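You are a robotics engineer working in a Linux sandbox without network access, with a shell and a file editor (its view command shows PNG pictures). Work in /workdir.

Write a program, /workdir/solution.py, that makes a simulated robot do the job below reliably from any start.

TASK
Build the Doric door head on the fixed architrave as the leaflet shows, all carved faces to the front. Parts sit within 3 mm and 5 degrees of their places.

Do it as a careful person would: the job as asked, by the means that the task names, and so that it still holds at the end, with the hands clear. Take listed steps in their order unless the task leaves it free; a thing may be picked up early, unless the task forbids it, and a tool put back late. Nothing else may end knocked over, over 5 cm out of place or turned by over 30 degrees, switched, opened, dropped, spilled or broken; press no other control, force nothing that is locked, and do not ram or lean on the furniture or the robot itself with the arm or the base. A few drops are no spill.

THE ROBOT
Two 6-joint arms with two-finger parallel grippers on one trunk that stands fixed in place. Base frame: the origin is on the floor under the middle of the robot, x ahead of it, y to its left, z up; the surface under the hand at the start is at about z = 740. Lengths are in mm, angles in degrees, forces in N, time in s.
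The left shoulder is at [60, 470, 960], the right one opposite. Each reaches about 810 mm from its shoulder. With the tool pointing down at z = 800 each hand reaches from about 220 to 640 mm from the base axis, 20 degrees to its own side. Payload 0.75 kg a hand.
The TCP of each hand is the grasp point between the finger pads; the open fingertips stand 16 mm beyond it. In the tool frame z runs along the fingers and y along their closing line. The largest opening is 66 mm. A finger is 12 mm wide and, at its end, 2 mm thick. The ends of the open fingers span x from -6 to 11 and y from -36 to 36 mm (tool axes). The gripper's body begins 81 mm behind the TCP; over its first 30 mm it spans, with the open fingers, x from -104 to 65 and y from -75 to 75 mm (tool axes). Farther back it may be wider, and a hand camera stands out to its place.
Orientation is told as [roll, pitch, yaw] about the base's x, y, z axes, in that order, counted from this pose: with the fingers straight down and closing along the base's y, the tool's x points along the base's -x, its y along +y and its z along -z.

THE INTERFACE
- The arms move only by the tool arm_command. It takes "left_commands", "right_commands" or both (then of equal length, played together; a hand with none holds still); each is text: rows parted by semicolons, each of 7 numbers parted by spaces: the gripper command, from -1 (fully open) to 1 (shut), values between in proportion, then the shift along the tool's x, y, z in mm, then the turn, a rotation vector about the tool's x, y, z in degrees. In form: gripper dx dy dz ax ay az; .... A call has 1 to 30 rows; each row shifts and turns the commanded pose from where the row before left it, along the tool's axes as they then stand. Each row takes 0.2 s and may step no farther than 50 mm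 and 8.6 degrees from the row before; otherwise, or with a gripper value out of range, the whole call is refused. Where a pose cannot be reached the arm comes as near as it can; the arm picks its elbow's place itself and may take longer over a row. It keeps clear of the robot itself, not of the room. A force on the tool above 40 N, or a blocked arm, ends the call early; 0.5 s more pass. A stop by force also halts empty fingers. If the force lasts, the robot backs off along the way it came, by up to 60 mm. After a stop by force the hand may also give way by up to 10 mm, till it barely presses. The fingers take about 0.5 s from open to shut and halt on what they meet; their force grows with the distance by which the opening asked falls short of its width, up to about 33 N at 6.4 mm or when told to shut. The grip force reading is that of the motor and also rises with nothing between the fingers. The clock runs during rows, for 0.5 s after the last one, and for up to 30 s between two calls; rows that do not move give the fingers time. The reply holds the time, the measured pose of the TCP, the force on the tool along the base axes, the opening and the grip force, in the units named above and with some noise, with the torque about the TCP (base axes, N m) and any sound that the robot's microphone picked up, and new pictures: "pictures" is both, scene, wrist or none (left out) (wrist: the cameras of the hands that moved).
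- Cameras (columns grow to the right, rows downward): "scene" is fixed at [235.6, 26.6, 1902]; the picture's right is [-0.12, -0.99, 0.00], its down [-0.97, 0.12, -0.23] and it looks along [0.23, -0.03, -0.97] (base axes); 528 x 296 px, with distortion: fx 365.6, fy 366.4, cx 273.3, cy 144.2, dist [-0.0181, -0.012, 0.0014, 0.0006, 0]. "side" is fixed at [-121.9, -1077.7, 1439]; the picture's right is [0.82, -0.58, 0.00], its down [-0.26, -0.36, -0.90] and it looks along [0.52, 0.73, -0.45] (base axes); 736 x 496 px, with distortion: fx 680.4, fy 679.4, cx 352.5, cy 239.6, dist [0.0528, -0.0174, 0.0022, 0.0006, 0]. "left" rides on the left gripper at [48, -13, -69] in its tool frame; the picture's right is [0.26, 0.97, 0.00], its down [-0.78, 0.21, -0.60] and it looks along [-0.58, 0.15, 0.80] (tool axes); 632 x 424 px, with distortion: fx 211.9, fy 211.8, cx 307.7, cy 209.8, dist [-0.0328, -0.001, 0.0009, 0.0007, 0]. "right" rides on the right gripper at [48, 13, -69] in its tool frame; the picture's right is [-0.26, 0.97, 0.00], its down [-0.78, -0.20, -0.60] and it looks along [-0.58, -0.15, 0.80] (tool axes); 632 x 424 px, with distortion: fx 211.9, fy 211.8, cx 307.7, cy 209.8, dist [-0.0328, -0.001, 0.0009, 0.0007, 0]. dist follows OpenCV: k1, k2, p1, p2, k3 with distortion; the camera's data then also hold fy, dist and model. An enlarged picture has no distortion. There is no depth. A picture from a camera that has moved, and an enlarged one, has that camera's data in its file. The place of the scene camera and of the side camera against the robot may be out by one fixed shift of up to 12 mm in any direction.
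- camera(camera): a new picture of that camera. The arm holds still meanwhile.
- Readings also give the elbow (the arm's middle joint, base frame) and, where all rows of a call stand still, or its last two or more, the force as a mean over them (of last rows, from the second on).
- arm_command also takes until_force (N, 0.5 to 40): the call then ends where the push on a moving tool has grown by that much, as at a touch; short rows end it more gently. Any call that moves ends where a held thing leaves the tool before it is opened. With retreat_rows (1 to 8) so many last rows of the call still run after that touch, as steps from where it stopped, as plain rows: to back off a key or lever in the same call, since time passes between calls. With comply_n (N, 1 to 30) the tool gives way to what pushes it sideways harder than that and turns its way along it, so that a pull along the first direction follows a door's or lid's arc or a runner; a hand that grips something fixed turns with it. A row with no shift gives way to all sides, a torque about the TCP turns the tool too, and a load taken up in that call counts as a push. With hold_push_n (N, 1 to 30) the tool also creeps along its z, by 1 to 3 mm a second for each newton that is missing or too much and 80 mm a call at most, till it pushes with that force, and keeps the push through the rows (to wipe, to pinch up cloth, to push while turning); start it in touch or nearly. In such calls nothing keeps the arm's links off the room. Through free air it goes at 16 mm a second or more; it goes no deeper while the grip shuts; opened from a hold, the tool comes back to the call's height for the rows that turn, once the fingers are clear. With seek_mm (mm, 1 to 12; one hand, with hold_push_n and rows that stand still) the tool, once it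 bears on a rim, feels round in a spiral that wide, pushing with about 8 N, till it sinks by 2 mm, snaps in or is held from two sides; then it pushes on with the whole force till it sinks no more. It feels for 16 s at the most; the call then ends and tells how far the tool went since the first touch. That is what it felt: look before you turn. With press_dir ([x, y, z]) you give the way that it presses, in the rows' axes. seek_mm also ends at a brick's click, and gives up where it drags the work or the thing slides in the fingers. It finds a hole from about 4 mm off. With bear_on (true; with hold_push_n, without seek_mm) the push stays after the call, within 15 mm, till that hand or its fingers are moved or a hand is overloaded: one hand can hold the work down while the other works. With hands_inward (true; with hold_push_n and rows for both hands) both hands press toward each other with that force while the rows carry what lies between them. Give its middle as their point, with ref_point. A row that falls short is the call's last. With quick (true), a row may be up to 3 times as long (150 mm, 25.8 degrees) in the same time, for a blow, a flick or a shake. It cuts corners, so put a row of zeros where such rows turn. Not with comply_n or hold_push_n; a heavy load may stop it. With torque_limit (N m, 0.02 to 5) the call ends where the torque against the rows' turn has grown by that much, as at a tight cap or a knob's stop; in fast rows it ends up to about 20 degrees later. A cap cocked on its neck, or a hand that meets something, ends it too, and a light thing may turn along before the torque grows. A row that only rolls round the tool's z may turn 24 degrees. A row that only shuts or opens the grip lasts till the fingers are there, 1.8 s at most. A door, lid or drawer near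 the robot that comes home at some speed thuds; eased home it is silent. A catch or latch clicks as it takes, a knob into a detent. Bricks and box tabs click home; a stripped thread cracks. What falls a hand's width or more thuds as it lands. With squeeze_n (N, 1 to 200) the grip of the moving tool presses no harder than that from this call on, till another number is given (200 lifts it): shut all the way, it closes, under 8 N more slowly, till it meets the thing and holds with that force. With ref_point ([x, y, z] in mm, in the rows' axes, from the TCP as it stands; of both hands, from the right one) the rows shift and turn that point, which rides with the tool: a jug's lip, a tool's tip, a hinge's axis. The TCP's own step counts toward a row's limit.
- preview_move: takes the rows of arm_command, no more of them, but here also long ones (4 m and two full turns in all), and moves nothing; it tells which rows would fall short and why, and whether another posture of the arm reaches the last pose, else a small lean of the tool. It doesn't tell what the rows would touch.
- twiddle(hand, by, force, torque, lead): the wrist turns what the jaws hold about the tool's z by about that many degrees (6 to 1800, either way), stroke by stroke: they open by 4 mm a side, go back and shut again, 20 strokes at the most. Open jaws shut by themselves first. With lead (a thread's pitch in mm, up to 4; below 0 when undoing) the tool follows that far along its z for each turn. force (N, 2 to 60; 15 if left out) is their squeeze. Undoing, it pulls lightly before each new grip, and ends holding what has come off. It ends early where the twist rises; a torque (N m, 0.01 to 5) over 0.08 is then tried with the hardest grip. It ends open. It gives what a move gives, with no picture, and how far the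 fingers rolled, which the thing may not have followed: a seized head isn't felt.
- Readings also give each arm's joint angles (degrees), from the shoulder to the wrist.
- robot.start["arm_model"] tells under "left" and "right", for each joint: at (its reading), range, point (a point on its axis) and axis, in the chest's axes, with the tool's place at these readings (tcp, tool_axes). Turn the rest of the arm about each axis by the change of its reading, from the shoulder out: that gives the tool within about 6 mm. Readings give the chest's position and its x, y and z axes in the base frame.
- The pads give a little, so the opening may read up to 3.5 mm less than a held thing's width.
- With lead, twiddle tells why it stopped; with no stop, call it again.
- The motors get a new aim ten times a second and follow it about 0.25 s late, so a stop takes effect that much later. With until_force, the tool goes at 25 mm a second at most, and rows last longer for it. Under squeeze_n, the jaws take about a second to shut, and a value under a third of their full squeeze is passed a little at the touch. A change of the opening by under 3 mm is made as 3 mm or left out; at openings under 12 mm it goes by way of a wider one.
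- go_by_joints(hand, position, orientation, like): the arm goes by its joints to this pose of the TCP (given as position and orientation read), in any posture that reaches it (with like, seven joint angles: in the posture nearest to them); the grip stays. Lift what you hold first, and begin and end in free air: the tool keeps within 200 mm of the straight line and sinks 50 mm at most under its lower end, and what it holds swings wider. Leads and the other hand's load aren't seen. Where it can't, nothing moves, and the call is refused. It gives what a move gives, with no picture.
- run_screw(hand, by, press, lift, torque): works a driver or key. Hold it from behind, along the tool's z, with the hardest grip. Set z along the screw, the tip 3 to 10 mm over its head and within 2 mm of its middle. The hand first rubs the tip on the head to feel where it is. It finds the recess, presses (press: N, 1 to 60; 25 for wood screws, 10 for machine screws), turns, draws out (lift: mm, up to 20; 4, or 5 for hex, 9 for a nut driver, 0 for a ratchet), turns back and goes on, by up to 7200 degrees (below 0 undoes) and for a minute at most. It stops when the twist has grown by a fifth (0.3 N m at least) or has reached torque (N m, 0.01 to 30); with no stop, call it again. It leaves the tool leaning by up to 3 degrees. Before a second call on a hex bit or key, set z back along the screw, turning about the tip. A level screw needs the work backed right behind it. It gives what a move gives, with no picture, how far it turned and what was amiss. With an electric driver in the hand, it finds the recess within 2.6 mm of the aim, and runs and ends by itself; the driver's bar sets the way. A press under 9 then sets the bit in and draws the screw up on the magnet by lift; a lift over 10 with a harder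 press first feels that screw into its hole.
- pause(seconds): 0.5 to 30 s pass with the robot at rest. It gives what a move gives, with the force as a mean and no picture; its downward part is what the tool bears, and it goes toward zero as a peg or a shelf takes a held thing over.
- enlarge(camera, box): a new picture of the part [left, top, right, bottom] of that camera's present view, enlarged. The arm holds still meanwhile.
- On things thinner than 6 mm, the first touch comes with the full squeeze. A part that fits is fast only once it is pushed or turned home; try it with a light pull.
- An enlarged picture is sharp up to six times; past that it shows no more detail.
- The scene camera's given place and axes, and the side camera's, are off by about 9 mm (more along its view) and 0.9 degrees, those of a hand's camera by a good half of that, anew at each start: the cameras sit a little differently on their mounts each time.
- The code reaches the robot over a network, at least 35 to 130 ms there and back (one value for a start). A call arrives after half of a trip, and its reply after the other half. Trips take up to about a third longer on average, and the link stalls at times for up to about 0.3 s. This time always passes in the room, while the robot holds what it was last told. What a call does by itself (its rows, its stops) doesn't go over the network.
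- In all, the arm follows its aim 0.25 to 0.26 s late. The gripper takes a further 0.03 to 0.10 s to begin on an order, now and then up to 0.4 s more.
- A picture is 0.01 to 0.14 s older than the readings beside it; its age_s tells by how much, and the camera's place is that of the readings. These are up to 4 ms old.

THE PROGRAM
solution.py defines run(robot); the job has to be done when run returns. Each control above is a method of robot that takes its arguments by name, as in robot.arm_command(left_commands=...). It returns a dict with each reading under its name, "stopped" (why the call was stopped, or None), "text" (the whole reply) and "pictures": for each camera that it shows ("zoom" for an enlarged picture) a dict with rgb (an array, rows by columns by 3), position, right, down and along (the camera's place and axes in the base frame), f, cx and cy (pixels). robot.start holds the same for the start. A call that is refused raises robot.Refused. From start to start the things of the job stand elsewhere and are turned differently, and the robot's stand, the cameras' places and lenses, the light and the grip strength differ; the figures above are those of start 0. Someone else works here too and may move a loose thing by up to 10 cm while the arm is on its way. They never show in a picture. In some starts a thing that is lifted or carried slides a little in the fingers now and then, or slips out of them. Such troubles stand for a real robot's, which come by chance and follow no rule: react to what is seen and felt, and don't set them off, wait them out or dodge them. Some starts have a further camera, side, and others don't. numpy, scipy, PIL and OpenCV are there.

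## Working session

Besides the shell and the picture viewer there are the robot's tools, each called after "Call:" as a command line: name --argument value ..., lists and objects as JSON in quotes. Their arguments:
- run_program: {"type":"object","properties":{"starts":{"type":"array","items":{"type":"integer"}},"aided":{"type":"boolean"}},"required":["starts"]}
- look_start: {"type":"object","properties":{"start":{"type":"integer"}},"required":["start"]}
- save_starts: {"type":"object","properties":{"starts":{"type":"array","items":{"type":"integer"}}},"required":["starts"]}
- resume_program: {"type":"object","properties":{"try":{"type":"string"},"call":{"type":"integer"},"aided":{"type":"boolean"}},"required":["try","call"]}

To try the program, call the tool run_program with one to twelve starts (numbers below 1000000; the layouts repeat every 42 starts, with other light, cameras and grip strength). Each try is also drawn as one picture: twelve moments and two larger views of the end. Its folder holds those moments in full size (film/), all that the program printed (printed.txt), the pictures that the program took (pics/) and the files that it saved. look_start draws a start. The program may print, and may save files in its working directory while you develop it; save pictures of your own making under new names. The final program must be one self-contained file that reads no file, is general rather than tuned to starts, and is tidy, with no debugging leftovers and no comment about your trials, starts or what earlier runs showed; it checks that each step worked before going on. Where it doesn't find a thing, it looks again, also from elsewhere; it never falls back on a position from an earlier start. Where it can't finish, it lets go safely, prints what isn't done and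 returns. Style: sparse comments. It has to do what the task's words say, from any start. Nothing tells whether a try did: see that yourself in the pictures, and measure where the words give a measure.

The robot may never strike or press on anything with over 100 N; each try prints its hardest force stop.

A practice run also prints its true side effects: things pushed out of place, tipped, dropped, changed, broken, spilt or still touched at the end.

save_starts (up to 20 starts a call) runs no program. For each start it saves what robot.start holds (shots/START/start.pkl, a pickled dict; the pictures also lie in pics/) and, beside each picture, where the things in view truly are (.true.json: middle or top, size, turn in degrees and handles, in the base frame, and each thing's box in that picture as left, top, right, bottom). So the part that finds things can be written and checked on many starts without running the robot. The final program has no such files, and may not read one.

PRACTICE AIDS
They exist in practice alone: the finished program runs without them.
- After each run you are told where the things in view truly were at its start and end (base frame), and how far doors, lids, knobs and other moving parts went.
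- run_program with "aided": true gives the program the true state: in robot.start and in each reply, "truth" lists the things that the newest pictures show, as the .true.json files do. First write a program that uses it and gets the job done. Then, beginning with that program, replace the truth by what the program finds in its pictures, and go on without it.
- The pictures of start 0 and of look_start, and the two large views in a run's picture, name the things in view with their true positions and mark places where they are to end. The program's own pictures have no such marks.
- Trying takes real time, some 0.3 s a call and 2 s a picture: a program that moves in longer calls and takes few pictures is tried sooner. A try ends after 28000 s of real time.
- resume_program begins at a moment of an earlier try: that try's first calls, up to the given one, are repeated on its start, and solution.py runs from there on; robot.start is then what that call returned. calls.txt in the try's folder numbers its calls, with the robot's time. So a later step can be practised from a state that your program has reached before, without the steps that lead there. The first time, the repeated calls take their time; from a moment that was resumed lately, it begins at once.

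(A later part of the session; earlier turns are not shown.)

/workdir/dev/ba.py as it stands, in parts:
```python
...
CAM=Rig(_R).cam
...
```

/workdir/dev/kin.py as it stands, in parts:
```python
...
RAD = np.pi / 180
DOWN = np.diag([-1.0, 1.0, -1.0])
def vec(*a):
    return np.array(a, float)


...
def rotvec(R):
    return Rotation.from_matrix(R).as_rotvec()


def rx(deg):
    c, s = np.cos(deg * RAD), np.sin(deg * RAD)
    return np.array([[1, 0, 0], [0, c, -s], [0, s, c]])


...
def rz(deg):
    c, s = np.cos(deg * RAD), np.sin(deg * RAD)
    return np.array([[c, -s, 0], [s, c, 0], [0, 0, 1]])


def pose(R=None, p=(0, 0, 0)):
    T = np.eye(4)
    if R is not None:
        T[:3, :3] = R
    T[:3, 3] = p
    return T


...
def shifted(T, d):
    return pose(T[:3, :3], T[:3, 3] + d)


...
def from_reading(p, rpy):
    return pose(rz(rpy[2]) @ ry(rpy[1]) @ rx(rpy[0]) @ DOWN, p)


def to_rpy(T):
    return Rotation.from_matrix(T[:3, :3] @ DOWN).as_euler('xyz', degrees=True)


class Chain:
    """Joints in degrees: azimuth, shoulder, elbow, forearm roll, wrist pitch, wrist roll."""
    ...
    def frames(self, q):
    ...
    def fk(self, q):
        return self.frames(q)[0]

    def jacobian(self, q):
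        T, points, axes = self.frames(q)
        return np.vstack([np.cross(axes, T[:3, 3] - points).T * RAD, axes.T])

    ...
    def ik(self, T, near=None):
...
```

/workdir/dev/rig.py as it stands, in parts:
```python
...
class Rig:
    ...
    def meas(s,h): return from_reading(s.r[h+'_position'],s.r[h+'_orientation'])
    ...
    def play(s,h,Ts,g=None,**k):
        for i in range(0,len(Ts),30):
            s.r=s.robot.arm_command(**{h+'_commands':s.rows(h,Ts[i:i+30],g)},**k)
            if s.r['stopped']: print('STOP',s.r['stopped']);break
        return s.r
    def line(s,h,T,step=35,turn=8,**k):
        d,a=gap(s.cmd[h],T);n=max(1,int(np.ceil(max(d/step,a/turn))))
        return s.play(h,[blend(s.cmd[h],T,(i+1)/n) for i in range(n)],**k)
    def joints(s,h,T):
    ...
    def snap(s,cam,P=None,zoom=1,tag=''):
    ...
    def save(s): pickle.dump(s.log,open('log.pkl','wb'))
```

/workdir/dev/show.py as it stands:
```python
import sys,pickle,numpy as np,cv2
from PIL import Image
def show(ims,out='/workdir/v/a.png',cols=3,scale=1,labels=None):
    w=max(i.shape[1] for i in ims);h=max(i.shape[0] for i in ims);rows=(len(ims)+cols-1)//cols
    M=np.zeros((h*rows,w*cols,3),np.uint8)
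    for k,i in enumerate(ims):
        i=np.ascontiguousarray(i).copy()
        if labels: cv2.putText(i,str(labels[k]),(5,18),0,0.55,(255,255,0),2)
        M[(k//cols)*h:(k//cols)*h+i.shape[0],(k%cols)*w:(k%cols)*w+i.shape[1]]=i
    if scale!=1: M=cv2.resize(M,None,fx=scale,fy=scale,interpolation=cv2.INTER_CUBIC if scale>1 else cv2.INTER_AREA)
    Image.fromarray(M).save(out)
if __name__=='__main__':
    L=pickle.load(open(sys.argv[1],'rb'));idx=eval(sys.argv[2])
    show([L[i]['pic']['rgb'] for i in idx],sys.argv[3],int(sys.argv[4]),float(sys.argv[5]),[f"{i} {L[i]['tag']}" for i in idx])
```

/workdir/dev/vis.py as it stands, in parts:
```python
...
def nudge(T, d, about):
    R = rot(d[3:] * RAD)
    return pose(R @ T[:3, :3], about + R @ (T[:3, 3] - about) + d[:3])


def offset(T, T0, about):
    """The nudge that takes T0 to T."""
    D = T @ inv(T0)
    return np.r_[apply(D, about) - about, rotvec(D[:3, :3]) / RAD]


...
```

```bash
cd /workdir; cat > /tmp/a.py <<'EOF'
import sys;sys.path.insert(0,'/workdir/dev')
from rig import *
import glob
L=pickle.load(open(sorted(glob.glob('runs/*/log.pkl'))[-1],'rb'));c=Chain([60,-470,960]);q0=L[0]['u']
X=[];Y=[]
for l in L:
    q=c.ik(l['T']);J=c.jacobian(q)/RAD;J[3:]*=RAD
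    tau=J[:3].T@np.array(l['F'])/1000+J[3:].T@np.array(l['M'])
    print('%-13s %5.1f u'%(l['tag'],l['t']),l['u']-q0,' u-q',l['u']-q,' tau',-tau);X.append(l['u']-q);Y.append(-tau)
X=np.array(X);Y=np.array(Y)
for j in range(6): p=np.polyfit(X[:,j],Y[:,j],1);print(j,p,p[0]/RAD,np.std(np.polyval(p,X[:,j])-Y[:,j]))
EOF
python3 /tmp/a.py
```

```text
start           7.6 u [0. 0. 0. 0. 0. 0.]  u-q [-0.03  0.1  -0.2  -0.07 -0.42 -0.36]  tau [-0.7  -0.3  -2.23  0.39 -2.08  0.04]
stair           8.4 u [ 0.25 -0.8   0.4   0.3   0.2   0.3 ]  u-q [ 0.11 -0.75  0.4  -0.05 -0.3  -0.13]  tau [-0.21 -0.47  0.1   0.06  0.26  0.04]
stair           9.2 u [ 0.5 -1.6  0.8  0.6  0.4  0.6]  u-q [ 0.15 -1.54  0.74  0.01 -0.06 -0.06]  tau [ 0.78 -0.31  1.61  0.05  1.81  0.04]
stair          10.0 u [ 0.75 -2.4   1.2   0.9   0.6   0.9 ]  u-q [ 0.12 -1.6   0.47 -0.05  0.    0.03]  tau [ 1.29  0.01  2.59 -0.1   2.47  0.03]
stair          10.9 u [ 1.  -3.2  1.6  1.2  0.8  1.2]  u-q [ 0.1  -1.86  0.72  0.03 -0.33 -0.11]  tau [ 0.07 -0.85  1.36 -0.12  1.81  0.01]
stair          11.8 u [ 1.  -3.2  1.6  1.2  0.8  1.2]  u-q [ 0.09 -1.91  0.9   0.1  -0.65 -0.21]  tau [-0.31 -1.33  0.25  0.06  1.01  0.01]
stair          12.6 u [ 1.  -3.2  1.6  1.2  0.8  1.2]  u-q [ 0.09 -1.9   0.94  0.11 -0.69 -0.24]  tau [ 0.57 -0.88  0.57  0.2   1.11  0.02]
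stair          13.3 u [ 0.88 -2.8   1.4   1.05  0.7   1.05]  u-q [-0.01 -1.5   0.74 -0.13 -0.76 -0.09]  tau [ 0.53 -0.36  1.29 -0.13  1.29 -0.02]
stair          14.1 u [ 0.75 -2.4   1.2   0.9   0.6   0.9 ]  u-q [-0.07 -1.03  0.44 -0.23 -0.69 -0.03]  tau [-0.18 -0.6  -0.63  0.14 -0.42 -0.03]
stair          14.9 u [ 0.62 -2.    1.    0.75  0.5   0.75]  u-q [-0.06 -0.53  0.03 -0.42 -0.43  0.08]  tau [ 0.06 -0.87 -1.25  0.29 -0.84 -0.  ]
stair          15.7 u [ 0.5 -1.6  0.8  0.6  0.4  0.6]  u-q [-0.11 -0.22 -0.01 -0.53 -0.48 -0.14]  tau [-0.46 -0.4  -1.96  0.28 -1.77 -0.03]
stair          16.5 u [ 0.38 -1.2   0.6   0.45  0.3   0.45]  u-q [-0.12 -0.1   0.17 -0.3  -0.58 -0.13]  tau [-1.4  -0.64 -2.63  0.11 -2.18 -0.05]
stair          17.3 u [ 0.25 -0.8   0.4   0.3   0.2   0.3 ]  u-q [-0.13 -0.27  0.25 -0.45 -0.64 -0.04]  tau [-1.3  -0.5  -2.62  0.18 -2.37 -0.02]
stair          18.1 u [ 0.12 -0.4   0.2   0.15  0.1   0.15]  u-q [-0.01 -0.18  0.23 -0.55 -0.76  0.14]  tau [-0.71 -0.4  -2.05  0.26 -1.86  0.03]
stair          18.9 u [0. 0. 0. 0. 0. 0.]  u-q [-0.14 -0.11  0.2  -0.51 -0.71 -0.24]  tau [-1.34 -0.92 -2.71  0.15 -2.22 -0.04]
stair          19.6 u [-0.12  0.4  -0.2  -0.15 -0.1  -0.15]  u-q [-0.15 -0.05  0.18 -0.4  -0.45 -0.37]  tau [-0.23 -0.   -1.26  0.11 -1.3  -0.02]
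stair          20.4 u [-0.25  0.8  -0.4  -0.3  -0.2  -0.3 ]  u-q [-0.14  0.12  0.05 -0.46 -0.39 -0.28]  tau [-0.81  0.03 -1.3   0.   -1.36 -0.07]
stair          21.2 u [-0.25  0.8  -0.4  -0.3  -0.2  -0.3 ]  u-q [-0.11  0.09  0.08 -0.46 -0.4  -0.26]  tau [-0.63  0.57 -0.93 -0.02 -1.29  0.  ]
stair          22.0 u [0. 0. 0. 0. 0. 0.]  u-q [ 0.1  -0.66  0.4  -0.15 -0.1  -0.05]  tau [-0.29 -0.34 -0.48  0.12 -0.21  0.04]
stair          22.8 u [ 0.25 -0.8   0.4   0.3   0.2   0.3 ]  u-q [ 0.07 -1.47  0.81 -0.14 -0.11  0.03]  tau [ 1.37  0.48  2.44 -0.07  2.23  0.03]
stair          23.6 u [ 0.5 -1.6  0.8  0.6  0.4  0.6]  u-q [ 0.14 -1.86  1.   -0.11 -0.33 -0.07]  tau [ 1.66 -0.46  2.53  0.09  2.79  0.06]
pause          25.1 u [ 0.5 -1.6  0.8  0.6  0.4  0.6]  u-q [ 0.12 -1.74  0.83 -0.1  -0.22 -0.14]  tau [ 1.44 -0.48  2.23  0.05  2.49  0.05]
pause          27.8 u [ 0.5 -1.6  0.8  0.6  0.4  0.6]  u-q [ 0.11 -1.68  0.82 -0.11 -0.31 -0.09]  tau [ 1.46 -0.76  1.8   0.12  2.27  0.01]
pause          33.4 u [ 0.5 -1.6  0.8  0.6  0.4  0.6]  u-q [ 0.08 -1.52  0.75 -0.08 -0.36 -0.18]  tau [ 0.97 -0.66  1.36  0.1   1.72  0.03]
pause          43.9 u [ 0.5 -1.6  0.8  0.6  0.4  0.6]  u-q [ 0.08 -1.27  0.6  -0.15 -0.39 -0.13]  tau [ 0.91 -0.96  0.57  0.19  1.1  -0.02]
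dither 1 2     47.5 u [ 0.09 -0.09  0.45  0.07 -0.37  0.25]  u-q [-0.01 -0.31  0.25 -0.3  -0.22 -0.46]  tau [-0.94 -0.26 -1.49  0.03 -1.26 -0.02]
dither 1 2     51.1 u [ 0.91  0.66 -0.49 -0.89 -0.44  0.03]  u-q [ 0.02 -0.86  1.04 -0.09 -0.74 -0.57]  tau [ 0.21  1.08  1.24 -0.32  0.53 -0.03]
dither 1 2     54.7 u [-1.63 -0.15 -0.87 -0.51 -0.38 -0.22]  u-q [ 0.06 -0.86  0.08 -0.41 -0.41 -0.06]  tau [ 0.34 -1.05 -0.65  0.26  0.06 -0.01]
dither 1 2     58.3 u [ 0.29  0.73 -0.09  0.96 -0.47  0.25]  u-q [ 0.05 -0.65  0.45 -0.24 -0.46 -0.55]  tau [-0.2  -1.17 -1.82  0.36 -0.98  0.01]
dither 1 2     61.9 u [ 0.63  0.07 -0.52 -0.65 -0.32  0.15]  u-q [ 0.04 -0.99  0.42 -0.28 -0.41 -0.23]  tau [-0.63 -1.03 -1.11  0.04 -0.52 -0.01]
dither 2 1.5   66.3 u [-0.71 -0.15 -0.11  0.38  0.15  0.25]  u-q [ 0.1  -1.15  0.71 -0.21 -0.73 -0.27]  tau [ 0.07 -1.75 -1.99  0.49 -0.81 -0.02]
dither 2 1.5   70.7 u [-0.46 -0.09  0.55  1.05 -0.88  1.06]  u-q [-0.01 -0.96  0.41 -0.16 -0.24 -0.3 ]  tau [ 0.75  0.2   0.76 -0.02  0.64 -0.  ]
dither 2 1.5   75.0 u [ 0.94  0.55  0.19 -0.22  1.02  1.37]  u-q [-0.03 -1.1   0.53 -0.13 -0.37 -0.38]  tau [-0.43 -1.92 -2.03  0.36 -0.85 -0.  ]
dither 2 1.5   79.4 u [ 1.26  0.92  0.25 -0.85 -0.    0.46]  u-q [-0.1  -0.97  0.61 -0.11 -0.29 -0.31]  tau [-0.03 -0.26 -0.34  0.03 -0.16 -0.02]
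dither 2 1.5   83.8 u [-0.9   0.28  0.3   0.49 -0.83 -0.46]  u-q [ 0.1  -1.04  0.79 -0.3  -0.71 -0.32]  tau [ 0.14 -1.   -0.99  0.26 -0.35  0.01]
dither 2 2     89.8 u [-0.31 -0.82  1.22 -0.35  0.23 -0.18]  u-q [-0.07 -1.03  0.49 -0.21 -0.44 -0.46]  tau [-0.51 -1.57 -1.76  0.27 -0.74 -0.02]
dither 2 2     95.8 u [ 1.11  0.92  0.44 -1.54  0.04  0.48]  u-q [ 0.02 -1.01  0.73 -0.19 -0.58 -0.41]  tau [ 0.04 -0.1  -0.27  0.02 -0.18 -0.  ]
dither 2 2    101.8 u [ 0.7  -0.43  1.28 -0.92 -0.46  0.65]  u-q [ 0.05 -1.2   1.2  -0.2  -0.78 -0.12]  tau [ 0.88  0.1   1.25 -0.07  1.05  0.  ]
dither 2 2    107.8 u [ 0.03  1.4   0.13 -0.44 -0.26 -0.76]  u-q [ 0.06 -1.4   0.89 -0.22 -0.53 -0.01]  tau [ 1.05 -0.46  0.64  0.23  0.93 -0.03]
dither 2 2    113.8 u [-0.89  0.44  0.41  0.91 -0.53  1.18]  u-q [-0.09 -0.88  0.63 -0.15 -0.59 -0.48]  tau [-0.96 -0.85 -1.94  0.18 -1.37 -0.01]
dither 1 0    115.4 u [-0.2   1.1  -0.3  -0.51  0.17  0.72]  u-q [ 0.14 -0.24  0.41 -0.63 -0.24 -0.36]  tau [-1.63 -0.11 -1.9  -0.15 -1.79 -0.04]
dither 1 0    116.9 u [ 0.11 -0.41 -0.94 -0.98  0.35  0.69]  u-q [ 0.02 -1.69  1.09 -0.18 -0.64 -0.28]  tau [ 1.21 -0.11  1.34  0.04  1.27 -0.01]
dither 1 0    118.5 u [-0.12 -0.75  0.61 -0.9  -0.5   0.43]  u-q [-0.22 -1.98  1.52 -0.06 -0.87 -0.6 ]  tau [ 1.47  0.02  2.52 -0.22  2.29 -0.05]
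dither 1 0    120.1 u [-1.58  0.27 -0.41  0.08 -0.05  0.14]  u-q [-0.14 -0.99  0.59  0.04 -0.47 -0.42]  tau [-0.34 -0.91 -0.98  0.27 -0.55  0.04]
dither 1 0    121.7 u [ 0.49 -0.53  0.99  0.51  0.59  0.82]  u-q [-0.22 -1.76  1.67 -0.01 -0.44 -0.53]  tau [ 0.78  0.28  2.31 -0.16  2.2   0.04]
0 [3.2  0.08] 183.3853478350864 0.7980309388439504
1 [ 0.12 -0.38] 6.593601057050474 0.5871282942985453
2 [ 3.02 -1.94] 173.27169005241532 1.1306039868958273
3 [-0.17  0.06] -9.715881230304255 0.16760104836895184
4 [1.68 0.86] 96.46837279496859 1.4599327277727312
5 [0.04 0.01] 2.3642638682302484 0.028571837102723655
```

```bash
cd /workdir; cat > /tmp/a.py <<'EOF'
import sys;sys.path.insert(0,'/workdir/dev')
from rig import *
import glob
L=pickle.load(open(sorted(glob.glob('runs/*/log.pkl'))[-1],'rb'));c=Chain([60,-470,960]);q0=L[0]['u']
for l in L:
    q=np.delete(l['q'],2);U=c.fk(l['u']);T=l['T'];Q=c.fk(q)
    print('%-11s'%(l['tag'][:11]),'u-q',l['u']-q,'U-T',(U[:3,3]-T[:3,3]).round(1),'F',np.array(l['F']),'fk-T',(Q[:3,3]-T[:3,3]).round(1),(rotvec(Q[:3,:3]@T[:3,:3].T)/RAD).round(1))
EOF
python3 /tmp/a.py
```

```text
start       u-q [-0.03 -0.02  0.09  0.02 -0.53 -0.34] U-T [2.3 0.2 0.3] F [-8.5 -4.7 -0.2] fk-T [0.7 0.1 0.4] [-0.  -0.1  0.1]
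stair       u-q [ 0.12 -0.92  0.49 -0.08 -0.33 -0.04] U-T [-0.9  0.4  5.1] F [ 1.6  1.4 -0.7] fk-T [ 0.3  0.  -1.1] [-0.   0.1  0.1]
stair       u-q [ 0.17 -1.62  0.89  0.02 -0.23 -0.04] U-T [-3.2  0.2 10.9] F [ 7.6  3.9 -0.8] fk-T [ 0.1 -0.2  0. ] [-0.   0.1  0.1]
stair       u-q [ 0.12 -1.72  0.69  0.02 -0.13 -0.04] U-T [-2.4  0.  13. ] F [11.4  5.4  0.1] fk-T [0.4 0.  0. ] [-0.1  0.   0. ]
stair       u-q [ 0.07 -2.02  0.89  0.12 -0.43 -0.14] U-T [-2.2 -0.1 14.3] F [ 7.3  5.4 -1.6] fk-T [ 0.2  0.1 -0.7] [-0.1  0.   0.1]
stair       u-q [ 0.07 -2.02  0.89  0.12 -0.63 -0.14] U-T [-1.7 -0.  14. ] F [ 3.7  3.6 -2.5] fk-T [-0.   0.1 -1.1] [-0.1  0.   0.1]
stair       u-q [ 0.07 -1.92  0.89  0.12 -0.63 -0.14] U-T [-1.7 -0.  13.7] F [ 4.6  2.3 -1.7] fk-T [-0.   0.1 -0.4] [-0.  -0.1  0.1]
stair       u-q [-0.05 -1.52  0.69 -0.03 -0.73 -0.09] U-T [ 0.  -1.  10.5] F [ 6.8  3.6 -0.2] fk-T [-0.2  0.1 -0.6] [-0.1 -0.   0. ]
stair       u-q [-0.08 -1.12  0.49 -0.18 -0.73 -0.04] U-T [ 1.4 -1.4  7.5] F [-0.8 -0.4 -0.7] fk-T [ 0.1 -0.1 -0.7] [-0.1  0.   0. ]
stair       u-q [-0.1  -0.72  0.39 -0.33 -0.63  0.01] U-T [ 2.  -1.3  4.5] F [-2.5 -2.2 -1.3] fk-T [0.4 0.4 0. ] [-0.1  0.   0.1]
stair       u-q [-0.13 -0.32  0.19 -0.48 -0.53 -0.24] U-T [ 2.7 -1.8  1.5] F [-6.9 -4.2 -0.5] fk-T [0.4 0.3 0.1] [-0. -0. -0.]
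stair       u-q [-0.15 -0.22  0.29 -0.23 -0.63 -0.19] U-T [ 2.4 -1.6 -0.2] F [-10.2  -4.2  -1.3] fk-T [ 0.2  0.2 -0.5] [-0.1  0.   0. ]
stair       u-q [-0.18 -0.32  0.39 -0.38 -0.63 -0.04] U-T [ 2.5 -2.1  0.7] F [-10.1  -4.6  -0.7] fk-T [0.3 0.4 0.3] [-0.  -0.1  0. ]
stair       u-q [-0.   -0.32  0.39 -0.53 -0.73  0.11] U-T [ 2.4 -1.2 -0.2] F [-7.6 -4.1 -0.5] fk-T [ 0.7  0.1 -0.4] [ 0.  -0.  -0.1]
stair       u-q [-0.13 -0.32  0.39 -0.48 -0.83 -0.24] U-T [ 3.  -2.2 -0.7] F [-9.6 -4.  -1.4] fk-T [ 0.3  0.  -1.1] [-0.1  0.1  0.1]
stair       u-q [-0.15 -0.12  0.29 -0.33 -0.53 -0.39] U-T [ 2.1 -2.2 -1. ] F [-5.  -3.2  0.3] fk-T [ 0.1 -0.  -0.1] [-0.1 -0.   0. ]
stair       u-q [-0.18  0.08  0.09 -0.38 -0.43 -0.24] U-T [ 2.3 -2.2 -2.1] F [-5.7 -2.3  0.4] fk-T [-0.1  0.1 -0.3] [-0.1 -0.   0.1]
stair       u-q [-0.18  0.08  0.19 -0.38 -0.43 -0.24] U-T [ 2.1 -2.  -2. ] F [-5.4 -2.6  1.3] fk-T [-0.   0.5  0.4] [-0.  -0.1  0.1]
stair       u-q [ 0.07 -0.82  0.59 -0.08 -0.13 -0.04] U-T [-1.4  0.   4. ] F [-1.6 -0.4 -0.8] fk-T [ 0.4  0.3 -0.5] [-0.1 -0.   0.1]
stair       u-q [ 0.02 -1.52  0.99 -0.08 -0.13  0.06] U-T [-2.5 -0.9  9.6] F [9.6 4.  0.5] fk-T [0.4 0.5 0.5] [-0.  -0.2  0.1]
stair       u-q [ 0.07 -1.92  1.09  0.02 -0.33 -0.14] U-T [-3.  -0.3 12.5] F [12.4  5.4 -1.1] fk-T [ 0.   0.4 -0.2] [-0.1 -0.   0. ]
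pause       u-q [ 0.07 -1.92  0.99  0.02 -0.33 -0.14] U-T [-2.7 -0.3 12.3] F [11.1  4.9 -1.1] fk-T [-0.   0.2 -1. ] [-0.1  0.   0.1]
pause       u-q [ 0.07 -1.82  0.99  0.02 -0.33 -0.14] U-T [-2.3 -0.3 11.8] F [10.   4.2 -1.6] fk-T [ 0.4  0.2 -0.5] [-0.1 -0.   0. ]
pause       u-q [ 0.07 -1.62  0.89 -0.08 -0.43 -0.14] U-T [-1.7 -0.4 10.7] F [ 7.7  3.5 -1.3] fk-T [ 0.2  0.2 -0.1] [ 0.  -0.   0.1]
pause       u-q [ 0.07 -1.42  0.79 -0.08 -0.43 -0.14] U-T [-1.1 -0.3  8.9] F [ 5.3  1.9 -1.7] fk-T [ 0.5  0.1 -0.5] [-0.1 -0.   0. ]
dither 1 2  u-q [-0.04 -0.41  0.24 -0.2  -0.2  -0.39] U-T [ 0.2 -1.   1.2] F [-6.3 -2.3 -0.5] fk-T [-0.1  0.  -1.2] [-0.1  0.   0.1]
dither 1 2  u-q [-0.01 -0.95  1.2  -0.06 -0.77 -0.61] U-T [-0.9 -1.   2.7] F [3.  1.5 2.1] fk-T [ 0.2  0.4 -0. ] [-0. -0.  0.]
dither 1 2  u-q [ 0.05 -0.97  0.32 -0.29 -0.51 -0.06] U-T [ 1.1 -0.4  7.7] F [-0.2 -0.6 -2.1] fk-T [0.5 0.1 0.1] [-0.1 -0.1  0.1]
dither 1 2  u-q [ 0.06 -0.69  0.5  -0.22 -0.39 -0.5 ] U-T [ 0.  -0.5  3.6] F [-5.2 -3.  -2.3] fk-T [ 0.4  0.  -0. ] [ 0.  -0.1  0. ]
dither 1 2  u-q [ 0.01 -1.15  0.67 -0.12 -0.55 -0.29] U-T [ 0.1 -0.7  7.1] F [-2.7 -0.5 -1.9] fk-T [ 0.3  0.1 -0.5] [-0.1 -0.   0.1]
dither 2 1. u-q [ 0.07 -1.26  0.78 -0.2  -0.78 -0.19] U-T [-0.2 -0.1  7.2] F [-4.4 -2.8 -3.4] fk-T [-0.1  0.3 -0.7] [-0.   0.   0.1]
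dither 2 1. u-q [ 0.02 -1.11  0.64 -0.13 -0.31 -0.28] U-T [-0.3 -0.9  7. ] F [3.2 0.6 0.3] fk-T [ 0.7 -0.  -0.2] [-0. -0.  0.]
dither 2 1. u-q [-0.08 -1.17  0.58 -0.1  -0.41 -0.37] U-T [-0.  -1.   7.7] F [-4.3 -2.  -3.5] fk-T [-0.3  0.4 -0.5] [-0.1  0.   0.1]
dither 2 1. u-q [-0.07 -1.1   0.74 -0.12 -0.33 -0.28] U-T [-0.2 -1.7  6. ] F [-0.9 -0.5 -0.5] fk-T [ 0.4 -0.1 -0.5] [0. 0. 0.]
dither 2 1. u-q [ 0.07 -1.14  0.9  -0.29 -0.76 -0.31] U-T [-0.5 -0.5  5.6] F [-1.8 -1.4 -1.9] fk-T [-0.   0.4 -0.4] [-0.   0.   0.1]
dither 2 2  u-q [-0.03 -1.14  0.61 -0.23 -0.4  -0.42] U-T [ 0.5 -1.5  7.1] F [-4.1 -1.5 -3. ] fk-T [ 0.8 -0.1 -0.3] [ 0.  -0.1 -0. ]
dither 2 2  u-q [-0.02 -1.09  0.84 -0.12 -0.59 -0.36] U-T [-0.2 -0.8  5.7] F [-0.9 -0.7 -0.2] fk-T [ 0.1  0.3 -0.3] [-0.1 -0.1  0.1]
dither 2 2  u-q [ 0.08 -1.25  1.27 -0.2  -0.79 -0.09] U-T [-1.3 -1.3  4.9] F [5.8 2.  0.3] fk-T [ 0.3 -0.2 -0.1] [ 0. -0.  0.]
dither 2 2  u-q [ 0.01 -1.51  1.03 -0.22 -0.59 -0.01] U-T [-0.9 -0.8  8.6] F [ 4.5  1.  -1. ] fk-T [-0.   0.6 -0.4] [-0.   0.   0.1]
dither 2 2  u-q [-0.12 -0.98  0.7  -0.07 -0.66 -0.46] U-T [ 0.7 -1.6  5.1] F [-6.8 -2.5 -1.5] fk-T [-0.1  0.1 -0.7] [-0.1  0.   0.1]
dither 1 0  u-q [ 0.17 -0.31  0.49 -0.49 -0.25 -0.32] U-T [-0.8 -0.9 -1. ] F [-8.9 -2.6 -0.1] fk-T [ 0.5 -0.5 -0.5] [-0.1 -0.1  0. ]
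dither 1 0  u-q [-0.01 -1.83  1.26 -0.06 -0.68 -0.35] U-T [-1.4 -1.3 10.5] F [7.2 2.2 0.1] fk-T [ 0.3  0.2 -0.6] [-0.1 -0.   0. ]
dither 1 0  u-q [-0.24 -2.07  1.71  0.03 -0.93 -0.61] U-T [-0.7 -3.5 11.1] F [11.9  4.9  0.2] fk-T [0.3 0.2 0.1] [-0.1 -0.1  0.1]
dither 1 0  u-q [-0.2  -1.05  0.69  0.1  -0.48 -0.4 ] U-T [ 0.4 -1.5  6.7] F [-1.9 -0.7 -1.4] fk-T [-0.   0.5 -0.1] [-0.  -0.1  0.1]
dither 1 0  u-q [-0.24 -1.85  1.79  0.13 -0.54 -0.53] U-T [-2.6 -3.9  7.8] F [9. 5. 0.] fk-T [ 0.  -0.1 -0.5] [-0.1 -0.   0.1]
```

```bash
cd /workdir; cat > /tmp/b.py <<'EOF'
import sys;sys.path.insert(0,'/workdir/dev')
from ba import *
from scipy.optimize import least_squares
G,Bs,D=sorted(pickle.load(open('/workdir/dev/ba2.pkl','rb')),key=lambda x:(isinstance(x,dict),-len(x)))
L=pickle.load(open('/workdir/runs/005_start0/log.pkl','rb'))
for h,S in(('right',[60,-470,960]),('left',[60,470,960])):
    c=Chain(S);data=[]
    for cam,pics,C in G:
        if cam!=h: continue
        l=min((l for l in L if l['cam']==h),key=lambda l:np.linalg.norm(np.array(l['pic']['position'])-pics[0].given[:3,3]))
        q=np.delete(l['r'][h+'_joint angles'],2);T=from_reading(l['r'][h+'_position'],l['r'][h+'_orientation'])
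        data.append((q,T,C,c.ik(l['cmd'][h]),inv(T)@pics[0].given))
    print(h,'mount given',np.mean([d[4][:3,3] for d in data],0),np.std([d[4][:3,3] for d in data],0))
    def torque(q):
        T,P,A=c.frames(q);m=[(0.9,(P[1]+P[2])/2,2),(0.75,(P[2]+P[3])/2,4),(0.75,P[3]+T[:3,2]*90-T[:3,0]*10,6)]
        return np.array([sum(k*A[j]@np.cross(p-P[j],[0,0,-9.81e-3]) for k,p,n in m if j<n) for j in range(6)])
    def res(x,mode,show=False):
        out=[]
        for q,T,C,u,_ in data:
            t=torque(q);dq=x[:6]+(mode>0)*x[18:24]*t+(mode>1)*x[24:30]*np.tanh(t/.05)+(mode>2)*x[30:36]*np.clip((u-q)/.15,-1,1)
            E=c.fk(q+dq)@inv(c.fk(q))@T
            P=nudge(E@CAM[h]@pose(rot(x[9:12]*RAD),x[6:9]),x[12:18],c.S);r=offset(C,P,P[:3,3]);out.append(r*[1,1,1,4,4,4])
            if show: print(q.round(0),r,t.round(1),(u-q).round(1))
        return np.r_[np.ravel(out),x/np.r_[[2]*6,[4]*3,[.7]*3,[3]*3,[.3]*3,[.01,.3,.5,1,1,1],[.4]*6,[.3]*6]*.5]
    for mode in range(4):
        f=least_squares(res,np.zeros(36),args=(mode,));r=f.fun[:6*len(data)].reshape(-1,6)/[1,1,1,4,4,4]
        print(mode,'rms',r.std(0))
        if mode in(1,3): print(f.x.reshape(6,6))
    res(f.x,3,True)
EOF
python3 /tmp/b.py
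```

```text
Traceback (most recent call last):
  File "/tmp/b.py", line 10, in <module>
    l=min((l for l in L if l['cam']==h),key=lambda l:np.linalg.norm(np.array(l['pic']['position'])-pics[0].given[:3,3]))
  File "/tmp/b.py", line 10, in <lambda>
    l=min((l for l in L if l['cam']==h),key=lambda l:np.linalg.norm(np.array(l['pic']['position'])-pics[0].given[:3,3]))
                                                                                                   ^^^^^^^^^^^^^
AttributeError: 'dict' object has no attribute 'given'
```

```bash
cd /workdir; sed -i 's/        if cam!=h: continue/        if cam!=h: continue\n        pics=[Picture(p) for p in pics]/' /tmp/b.py; python3 /tmp/b.py
```

```text
right mount given [ 47.87  12.46 -69.58] [0.34 0.31 0.24]
0 rms [0.36 0.33 0.3  0.11 0.11 0.08]
1 rms [0.36 0.34 0.27 0.1  0.11 0.07]
[[-0.15  0.48 -0.26  1.02  0.4   2.3 ]
 [ 3.24 -5.62  1.98  0.08  0.24  0.4 ]
 [ 2.31 -2.19  0.08  0.09 -0.2  -0.  ]
 [ 0.   -0.03  0.08  0.2  -0.06  0.05]
 [ 0.    0.    0.    0.    0.    0.  ]
 [ 0.    0.    0.    0.    0.    0.  ]]
2 rms [0.36 0.34 0.26 0.1  0.11 0.07]
3 rms [0.35 0.35 0.22 0.09 0.11 0.07]
[[-0.14  0.45 -0.03  1.16  0.48  2.3 ]
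 [ 3.3  -5.63  1.92  0.09  0.25  0.41]
 [ 2.36 -2.36 -0.11  0.06 -0.24 -0.  ]
 [ 0.   -0.02  0.05  0.31 -0.09  0.01]
 [-0.    0.02 -0.   -0.02  0.02  0.05]
 [ 0.   -0.02 -0.14  0.09  0.05 -0.02]]
[ 11.  -1. 138.  -4.  29.  25.] [ 0.12 -0.01 -0.13 -0.06 -0.03 -0.04] [0.  3.5 2.5 0.  0.2 0. ] [ 0.   0.4  0.7 -1.9 -0.6  1.8]
[  7.  26.  94.  -8.  88. -42.] [ 0.15  0.11  0.12  0.02  0.04 -0.06] [ 0.   6.2  2.6  0.  -0.3  0. ] [-0.1  0.1  0.4 -0.6 -0.3  0.6]
[ -16.   13.  122.   24.   49. -112.] [-0.04  0.17 -0.06  0.12 -0.06 -0.09] [ 0.   4.7  2.3 -0.2 -0.1 -0. ] [-0.1 -0.2  0.5 -1.1 -0.5  0.6]
[  -5.   25.   93.    4.   70. -154.] [ 0.05  0.06 -0.07  0.06  0.07  0.01] [ 0.   6.2  2.8 -0.1 -0.2  0. ] [-0.   0.1  0.1 -0.8 -0.1  0.3]
[  0.  43.  64.   4.  69. -37.] [ 0.19 -0.48  0.08  0.   -0.01  0.04] [ 0.   8.   3.3 -0.1  0.1 -0. ] [-0.   0.   0.1 -0.7 -0.1  0.4]
[ 14.  56.  44. -36.  76. -86.] [ 0.6  -0.42 -0.13 -0.02  0.14  0.14] [ 0.   8.7  3.3  0.3  0.  -0. ] [-0.2  0.1  0.7 -1.1 -0.4  0.7]
[ -8.  57.  44.  18.  77. -89.] [-0.08 -0.11  0.18 -0.2   0.16  0.02] [ 0.   8.7  3.3 -0.3  0.  -0. ] [-0.2 -0.5  1.2 -0.5 -0.7 -0.1]
[37. 47. 75.  7. 91.  0.] [-0.01  0.77  0.12 -0.03 -0.05  0.01] [ 0.   7.5  2.5 -0.1 -0.3  0. ] [-0.2  0.5  0.3 -0.3 -0.3 -0. ]
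[ 50.  28. 105. -12.  51.  74.] [-0.97  0.03 -0.54  0.06 -0.22 -0.03] [ 0.   6.1  2.4  0.1 -0.  -0. ] [-0.   0.7  0.7 -0.5 -0.9  0.4]
[ 39.  37.  83.   4.  66. 152.] [-0.22 -0.48 -0.13  0.15 -0.13 -0.04] [ 0.   7.1  2.7 -0.  -0.1 -0. ] [-0.1  0.3  0.9  0.  -0.7 -0. ]
[33. 33. 85. -1. 50. 15.] [ 0.1   0.41  0.4  -0.09 -0.02 -0.08] [0.  7.2 3.2 0.  0.2 0. ] [-0.2  0.4  0.3 -0.5 -0.5  0.2]
[18. 60. 39. 35. 87. 47.] [ 0.18 -0.12  0.16  0.01  0.08  0.14] [ 0.   8.8  3.3 -0.3 -0.   0. ] [ 0.  -1.1  2.6 -0.2 -1.4 -0.6]
left mount given [ 47.65 -13.18 -68.77] [0.4  0.35 0.21]
0 rms [0.94 0.79 1.09 0.42 0.26 0.29]
1 rms [0.94 0.73 1.21 0.38 0.18 0.3 ]
[[ 0.81 -1.89 -0.96 -0.65  0.07  0.18]
 [ 5.3   2.63  5.59  0.07 -1.12  1.99]
 [-1.83 -1.17 -2.   -1.61  2.43  0.02]
 [-0.    0.02  0.31  0.82  0.   -0.33]
 [ 0.    0.    0.    0.    0.    0.  ]
 [ 0.    0.    0.    0.    0.    0.  ]]
2 rms [1.04 0.67 1.11 0.37 0.17 0.29]
3 rms [0.75 0.57 1.03 0.33 0.18 0.27]
[[ 0.67 -2.34 -0.36 -1.   -0.28  0.3 ]
 [ 5.15  1.97  5.86  0.13 -0.98  1.94]
 [-1.    0.13  0.15 -1.38  2.22  0.01]
 [ 0.    0.15  0.13 -1.18  0.15 -0.34]
 [-0.   -0.09 -0.01  0.63  0.02 -0.94]
 [-0.04  0.3  -0.01 -0.24  0.01 -0.09]]
[ 43.  40.  72. -14.  56.  45.] [-0.12  0.49  0.09  0.07  0.21 -0.05] [ 0.   7.9  3.3  0.2  0.2 -0. ] [-85.8   0.4   0.5  27.3  -0.5 -89.8]
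[23. 64. 32. 36. 85. 56.] [ 1.1  -0.83 -1.57 -0.08 -0.13 -0.37] [ 0.   9.   3.3 -0.3  0.   0. ] [ -45.6   -1.     2.6  -71.4   -1.1 -110.4]
[22. 42. 76. 17. 88. 25.] [-1.5  -0.25 -0.58 -0.21 -0.04  0.07] [ 0.   7.4  2.7 -0.1 -0.2  0. ] [-43.2   0.2   0.6 -33.8  -0.2 -49.7]
[ 43.  32.  92. -15.  63.  96.] [-0.56  1.07  0.1   0.41  0.41  0.23] [ 0.   6.7  2.7  0.2 -0.1 -0. ] [ -86.     0.4    0.9   30.8   -0.8 -193.4]
[ 32.  12. 128.   1.  21.  27.] [-0.94  0.75 -0.14 -0.37 -0.07  0.38] [0.  4.7 2.4 0.  0.3 0. ] [-64.9   0.6   0.5  -1.8  -0.5 -55.2]
[18. 34. 84. -1. 64. 31.] [ 0.17 -0.4   1.15 -0.52 -0.2  -0.01] [ 0.   7.1  3.   0.   0.  -0. ] [-36.6   0.6   0.4   2.4  -0.5 -62.7]
[  9.  63.  33.  13. 112.   4.] [ 1.02 -0.42  1.01 -0.61  0.23 -0.39] [ 0.   8.7  3.  -0.1 -0.2  0. ] [-17.1  -0.3   0.8 -24.8  -0.5  -7.9]
[  8.  25. 108.   9.  32. -52.] [-0.26  0.33  1.2  -0.09  0.02 -0.15] [ 0.   6.1  2.7 -0.1  0.2 -0. ] [-15.8   0.5   0.2 -17.4  -0.3 102.7]
[  4.   8. 142.   4.  18.  -6.] [ 0.17 -0.56 -0.9   0.39 -0.07  0.28] [ 0.   3.8  1.9 -0.   0.2  0. ] [-8.7  0.5  0.8 -5.2 -0.9  9.2]
[ 17.  11. 126.  -9.  42.  65.] [ 0.39 -0.32 -1.63  0.25  0.19  0.49] [ 0.   4.5  2.3  0.1  0.  -0. ] [ -34.3    0.7    0.5   19.    -0.2 -131.6]
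[ -10.   17.  122.   12.   45. -109.] [ 0.49  0.15  1.29 -0.2   0.01  0.  ] [ 0.   4.9  2.2 -0.1 -0.1  0. ] [ 20.5  -0.    0.4 -22.7  -0.3 218.1]
```

```bash
cd /workdir; sed -i "s/;T=from_reading(l\['r'\]\[h+'_position'\],l\['r'\]\[h+'_orientation'\])/;T=from_reading(l['r'][h+'_position'],l['r'][h+'_orientation']);q=c.ik(T)/; s/(('right',\[60,-470,960\]),('left',\[60,470,960\]))/(('left',[60,470,960]),)/" /tmp/b.py; python3 /tmp/b.py; python3 dev/show.py runs/006_start0/log.pkl "[8,12,16,17]" v/a.png 2 1.2
```

```text
left mount given [ 47.65 -13.18 -68.77] [0.4  0.35 0.21]
0 rms [0.37 0.44 0.48 0.15 0.11 0.06]
1 rms [0.36 0.42 0.48 0.15 0.11 0.06]
[[ 0.76  0.46  0.17 -1.99  0.44  2.78]
 [ 2.32  1.07  7.23 -0.38 -0.17  0.22]
 [ 2.35  0.84 -1.52 -0.46 -0.52  0.02]
 [ 0.   -0.02  0.11 -0.01 -0.11 -0.02]
 [ 0.    0.    0.    0.    0.    0.  ]
 [ 0.    0.    0.    0.    0.    0.  ]]
2 rms [0.34 0.42 0.48 0.15 0.11 0.06]
3 rms [0.3  0.44 0.48 0.14 0.11 0.05]
[[ 0.77  0.57  0.09 -1.93  0.29  2.78]
 [ 2.34  1.07  7.22 -0.38 -0.16  0.23]
 [ 2.32  0.79 -1.4  -0.45 -0.5   0.02]
 [ 0.   -0.03  0.13 -0.34 -0.04 -0.03]
 [-0.    0.02  0.    0.03 -0.02 -0.09]
 [-0.01 -0.03  0.03 -0.1  -0.13 -0.03]]
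[-43.  40.  72.  14.  56. -45.] [-0.19 -0.14 -0.24  0.02  0.05 -0.01] [ 0.   7.9  3.3 -0.2  0.2  0. ] [ 0.2  0.4  0.4  0.3 -0.6 -0.1]
[-23.  63.  32. -36.  85. -56.] [-0.36 -0.18  0.39  0.06 -0.07  0.04] [ 0.   9.   3.3  0.3  0.  -0. ] [ 0.1 -0.7  2.1 -0.1 -1.   0.9]
[-22.  42.  76. -17.  88. -25.] [-0.13  0.38  0.35  0.05 -0.06  0.01] [ 0.   7.4  2.7  0.1 -0.2 -0. ] [ 0.1  0.3  0.5  0.4 -0.1  0.1]
[-43.  32.  92.  15.  63. -97.] [-0.   -0.51 -0.44  0.07 -0.15  0.02] [ 0.   6.7  2.7 -0.2 -0.1  0. ] [-0.   0.5  0.8  0.4 -0.7 -0.4]
[-33.  12. 128.  -1.  21. -28.] [-0.1   0.89  0.36 -0.16  0.05 -0.06] [ 0.   4.7  2.4 -0.   0.3 -0. ] [ 0.2  0.6  0.4  0.3 -0.4 -0.3]
[-18.  34.  84.   1.  64. -31.] [ 0.1   0.45  0.12 -0.29 -0.11 -0.07] [ 0.   7.1  3.  -0.   0.   0. ] [-0.1  0.6  0.3  0.8 -0.4 -0.7]
[ -9.  63.  33. -13. 111.  -4.] [ 0.17  0.21 -0.21  0.01  0.2  -0.05] [ 0.   8.7  3.   0.1 -0.2 -0. ] [ 0.  -0.1  0.4  0.6 -0.2  0.1]
[ -8.  25. 108.  -9.  32.  52.] [ 0.28  0.15  0.19  0.1   0.13 -0.05] [0.  6.1 2.6 0.1 0.2 0. ] [-0.   0.6  0.   1.3 -0.2 -1.1]
[ -4.   7. 142.  -4.  18.   5.] [ 0.2  -0.54  0.63  0.27  0.03  0.01] [ 0.   3.8  1.9  0.   0.2 -0. ] [-0.   0.5  0.7  2.1 -0.9 -2. ]
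[-17.  11. 127.   9.  42. -66.] [ 0.61 -0.13 -0.04  0.12  0.01  0.04] [ 0.   4.5  2.3 -0.1  0.   0. ] [-0.   0.8  0.3  1.  -0.  -0.6]
[ 10.  16. 122. -12.  45. 109.] [-0.52 -0.56 -1.16 -0.1  -0.18  0.12] [ 0.   4.9  2.2  0.1 -0.1 -0. ] [-0.   0.1  0.3  1.2 -0.3 -0.7]
```

View /workdir/v/a.png

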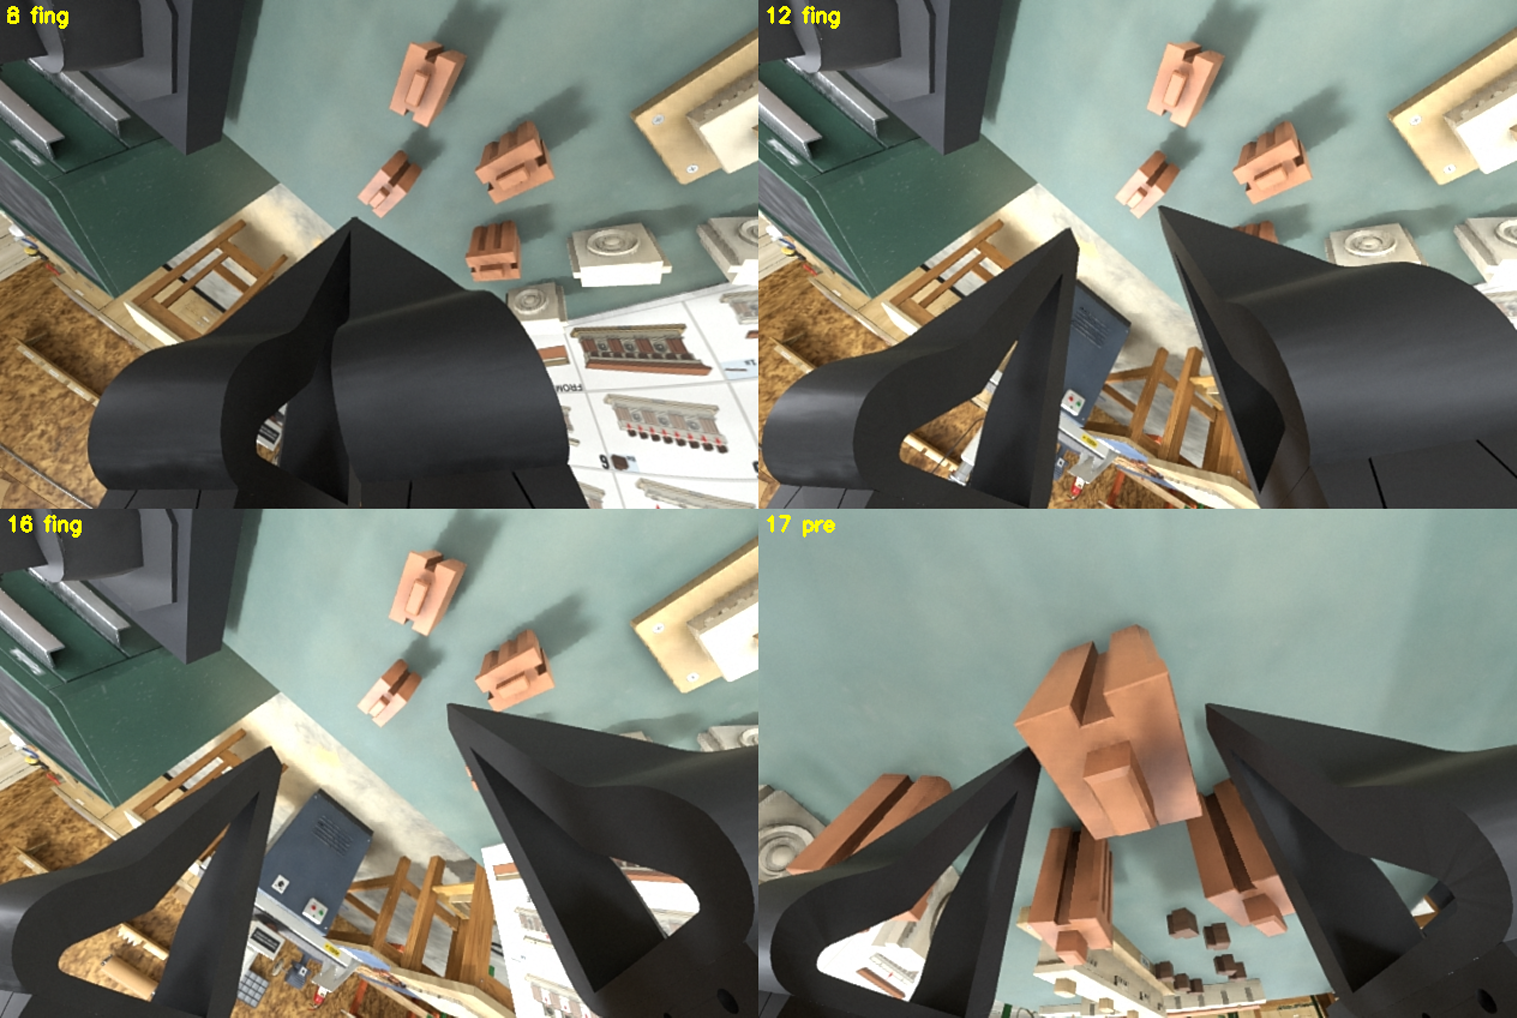

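```bash
cd /workdir
python3 - <<'EOF'
import pickle,numpy as np
np.set_printoptions(suppress=True,precision=2,linewidth=200)
for i in range(20):
    s=pickle.load(open(f'/workdir/shots/{i}/start.pkl','rb'));p=s['pictures']['scene']
    print(i,np.array(p['position']).round(),np.array(p['along']),round(p['f']),np.round(s['left_position']),np.round(s['right_position']),np.round(s['right_joint angles']), s['chest position'])
print(s['pictures']['right']['position'],s['pictures']['right']['right'])
EOF
cat > solution.py <<'EOF'
import sys;sys.path.insert(0,'/workdir/dev')
from rig import *
def run(robot):
    g=Rig(robot);L=[]
    def sync(h):
        T=g.meas(h);g.r=robot.go_by_joints(hand=h,position=list(T[:3,3]),orientation=list(to_rpy(T)),like=g.r[h+'_joint angles']);g.cmd[h]=T
    for h,s in(('left',-1),('right',1)):
        sync(h);g.joints(h,g.ch[h].fk(vec(s*80,-12,125,0,67,0)))
    g.snap('scene')
    for x in(340,600,800):
        for y in(-380,0,380): g.snap('scene',[x,y,760],3)
    g.save()
    h='right';c=g.ch[h]
    def rec(tag,u):
        r=g.r;L.append(dict(tag=tag,u=u.copy(),q=np.array(r[h+'_joint angles']),T=g.meas(h),F=r[h+'_wrist_force'],M=r[h+'_moment'],t=r['t']));pickle.dump(L,open('ctl.pkl','wb'))
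    T=pose(rx(35)@rz(90)@DOWN,[540,-140,960]);q0=c.ik(T)
    g.joints(h,shifted(T,[0,0,40]));g.line(h,T);rec('start',q0)
    U=T
    for name,d,n in(('still',[0,0,0],2),('z-',[0,0,-.7],5),('x+',[.6,0,0],14),('x-',[-.6,0,0],16),('y+',[0,.5,0],10),('y-',[0,-.5,0],12),('z-',[0,0,-2],6)):
        for k in range(n):
            U=shifted(U,d);g.play(h,[U]*3);rec(name,c.ik(U))
EOF
```

```text
0 [ 236.   27. 1902.] [ 0.23 -0.03 -0.97] 366 [386. 159. 979.] [ 323. -142. 1013.] [51. 13.  0. 82.  0. 86. 51.] [-0.2, -0.0, 959.9]
1 [  81.  -68. 2201.] [ 0.28  0.05 -0.96] 404 [376. 182. 979.] [ 303. -181. 1094.] [50.  5.  0. 78.  0. 98. 50.] [-0.1, -0.1, 960.0]
2 [ 222. -110. 1891.] [ 0.17  0.   -0.98] 336 [ 280.   72. 1044.] [ 357. -217. 1069.] [40.  7.  0. 80.  0. 94. 40.] [0.0, -0.1, 960.0]
3 [ 123. -271. 2189.] [ 0.26  0.15 -0.95] 404 [337. 105. 978.] [ 365. -201. 1027.] [41. 10.  0. 84.  0. 87. 41.] [0.0, -0.0, 959.9]
4 [ 230.   60. 1919.] [ 0.24 -0.05 -0.97] 334 [ 313.  164. 1055.] [ 331. -122.  999.] [52. 17.  0. 78.  0. 85. 52.] [0.1, -0.1, 960.1]
5 [ 210. -147. 1987.] [ 0.2   0.07 -0.98] 344 [ 263.  121. 1072.] [ 319. -722.  992.] [-44.   3.   0. 100.   0.  79. -44.] [0.2, 0.0, 959.8]
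6 [ 839.   59. 2269.] [-0.19 -0.08 -0.98] 365 [334. 114. 979.] [ 322. -145. 1047.] [51. 12.  0. 77.  0. 92. 51.] [-0.1, 0.3, 960.0]
7 [ 727.   63. 2290.] [-0.09 -0.07 -0.99] 404 [390. 148. 978.] [ 311. -166. 1084.] [50.  8.  0. 76.  0. 97. 50.] [-0.1, -0.0, 960.0]
8 [ 526.  261. 1926.] [-0.06 -0.18 -0.98] 287 [338. 101. 978.] [ 377. -179. 1009.] [43. 15.  0. 80.  0. 86. 42.] [0.0, -0.0, 960.2]
9 [  83. -369. 2229.] [ 0.3   0.18 -0.94] 378 [ 366.  202. 1010.] [ 325. -138. 1027.] [51. 14.  0. 79.  0. 89. 51.] [-0.1, -0.1, 960.1]
10 [ 314. -258. 1861.] [ 0.22  0.2  -0.95] 321 [339.  97. 979.] [ 311. -167. 1078.] [50.  7.  0. 77.  0. 96. 50.] [-0.1, 0.1, 960.1]
11 [ 260. -162. 1890.] [ 0.18  0.04 -0.98] 308 [332. 117. 979.] [ 301. -186. 1087.] [50.  3.  0. 81.  0. 97. 50.] [-0.1, -0.2, 959.9]
12 [ -36.  -50. 2205.] [ 0.34  0.01 -0.94] 404 [ 267.  113. 1066.] [ 308. -173. 1109.] [ 50.   7.   0.  72.  -0. 102.  50.] [0.0, 0.0, 960.1]
13 [ 263.  -93. 1922.] [ 0.24  0.02 -0.97] 310 [ 325.  138. 1004.] [ 368. -196. 1006.] [42. 11.  0. 86.  0. 84. 41.] [0.1, -0.0, 959.9]
14 [ 220.  122. 1889.] [ 0.27 -0.1  -0.96] 312 [334. 113. 978.] [ 270. -103. 1069.] [60. 13.  0. 71.  0. 97. 60.] [0.2, 0.0, 960.0]
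15 [ 194. -169. 1908.] [ 0.22  0.02 -0.98] 361 [349.  44. 977.] [ 366. -265. 1075.] [34.  2.  0. 84. -0. 94. 34.] [0.0, -0.0, 960.0]
16 [  65.  -52. 2249.] [ 0.28 -0.03 -0.96] 404 [349.  47. 977.] [ 437. -333. 1045.] [20.  8.  0. 82.  0. 90. 20.] [-0.0, 0.1, 959.9]
17 [ 279. -252. 1904.] [ 0.23  0.16 -0.96] 341 [ 274.   92. 1060.] [ 320. -149. 1031.] [51. 11.  0. 81.  0. 88. 51.] [-0.2, -0.1, 959.9]
18 [   8.  -60. 2228.] [ 0.31  0.01 -0.95] 404 [338.  98. 979.] [ 370. -193. 1024.] [42. 12.  0. 82.  0. 88. 42.] [-0.1, -0.1, 960.0]
19 [ 791.  171. 2270.] [-0.11 -0.11 -0.99] 365 [ 266.  112. 1076.] [ 328. -130. 1018.] [52. 15.  0. 78.  0. 88. 52.] [0.0, -0.1, 960.1]
[ 281.1 -116.5 1088.6] [ 0.25  0.97 -0.01]
```

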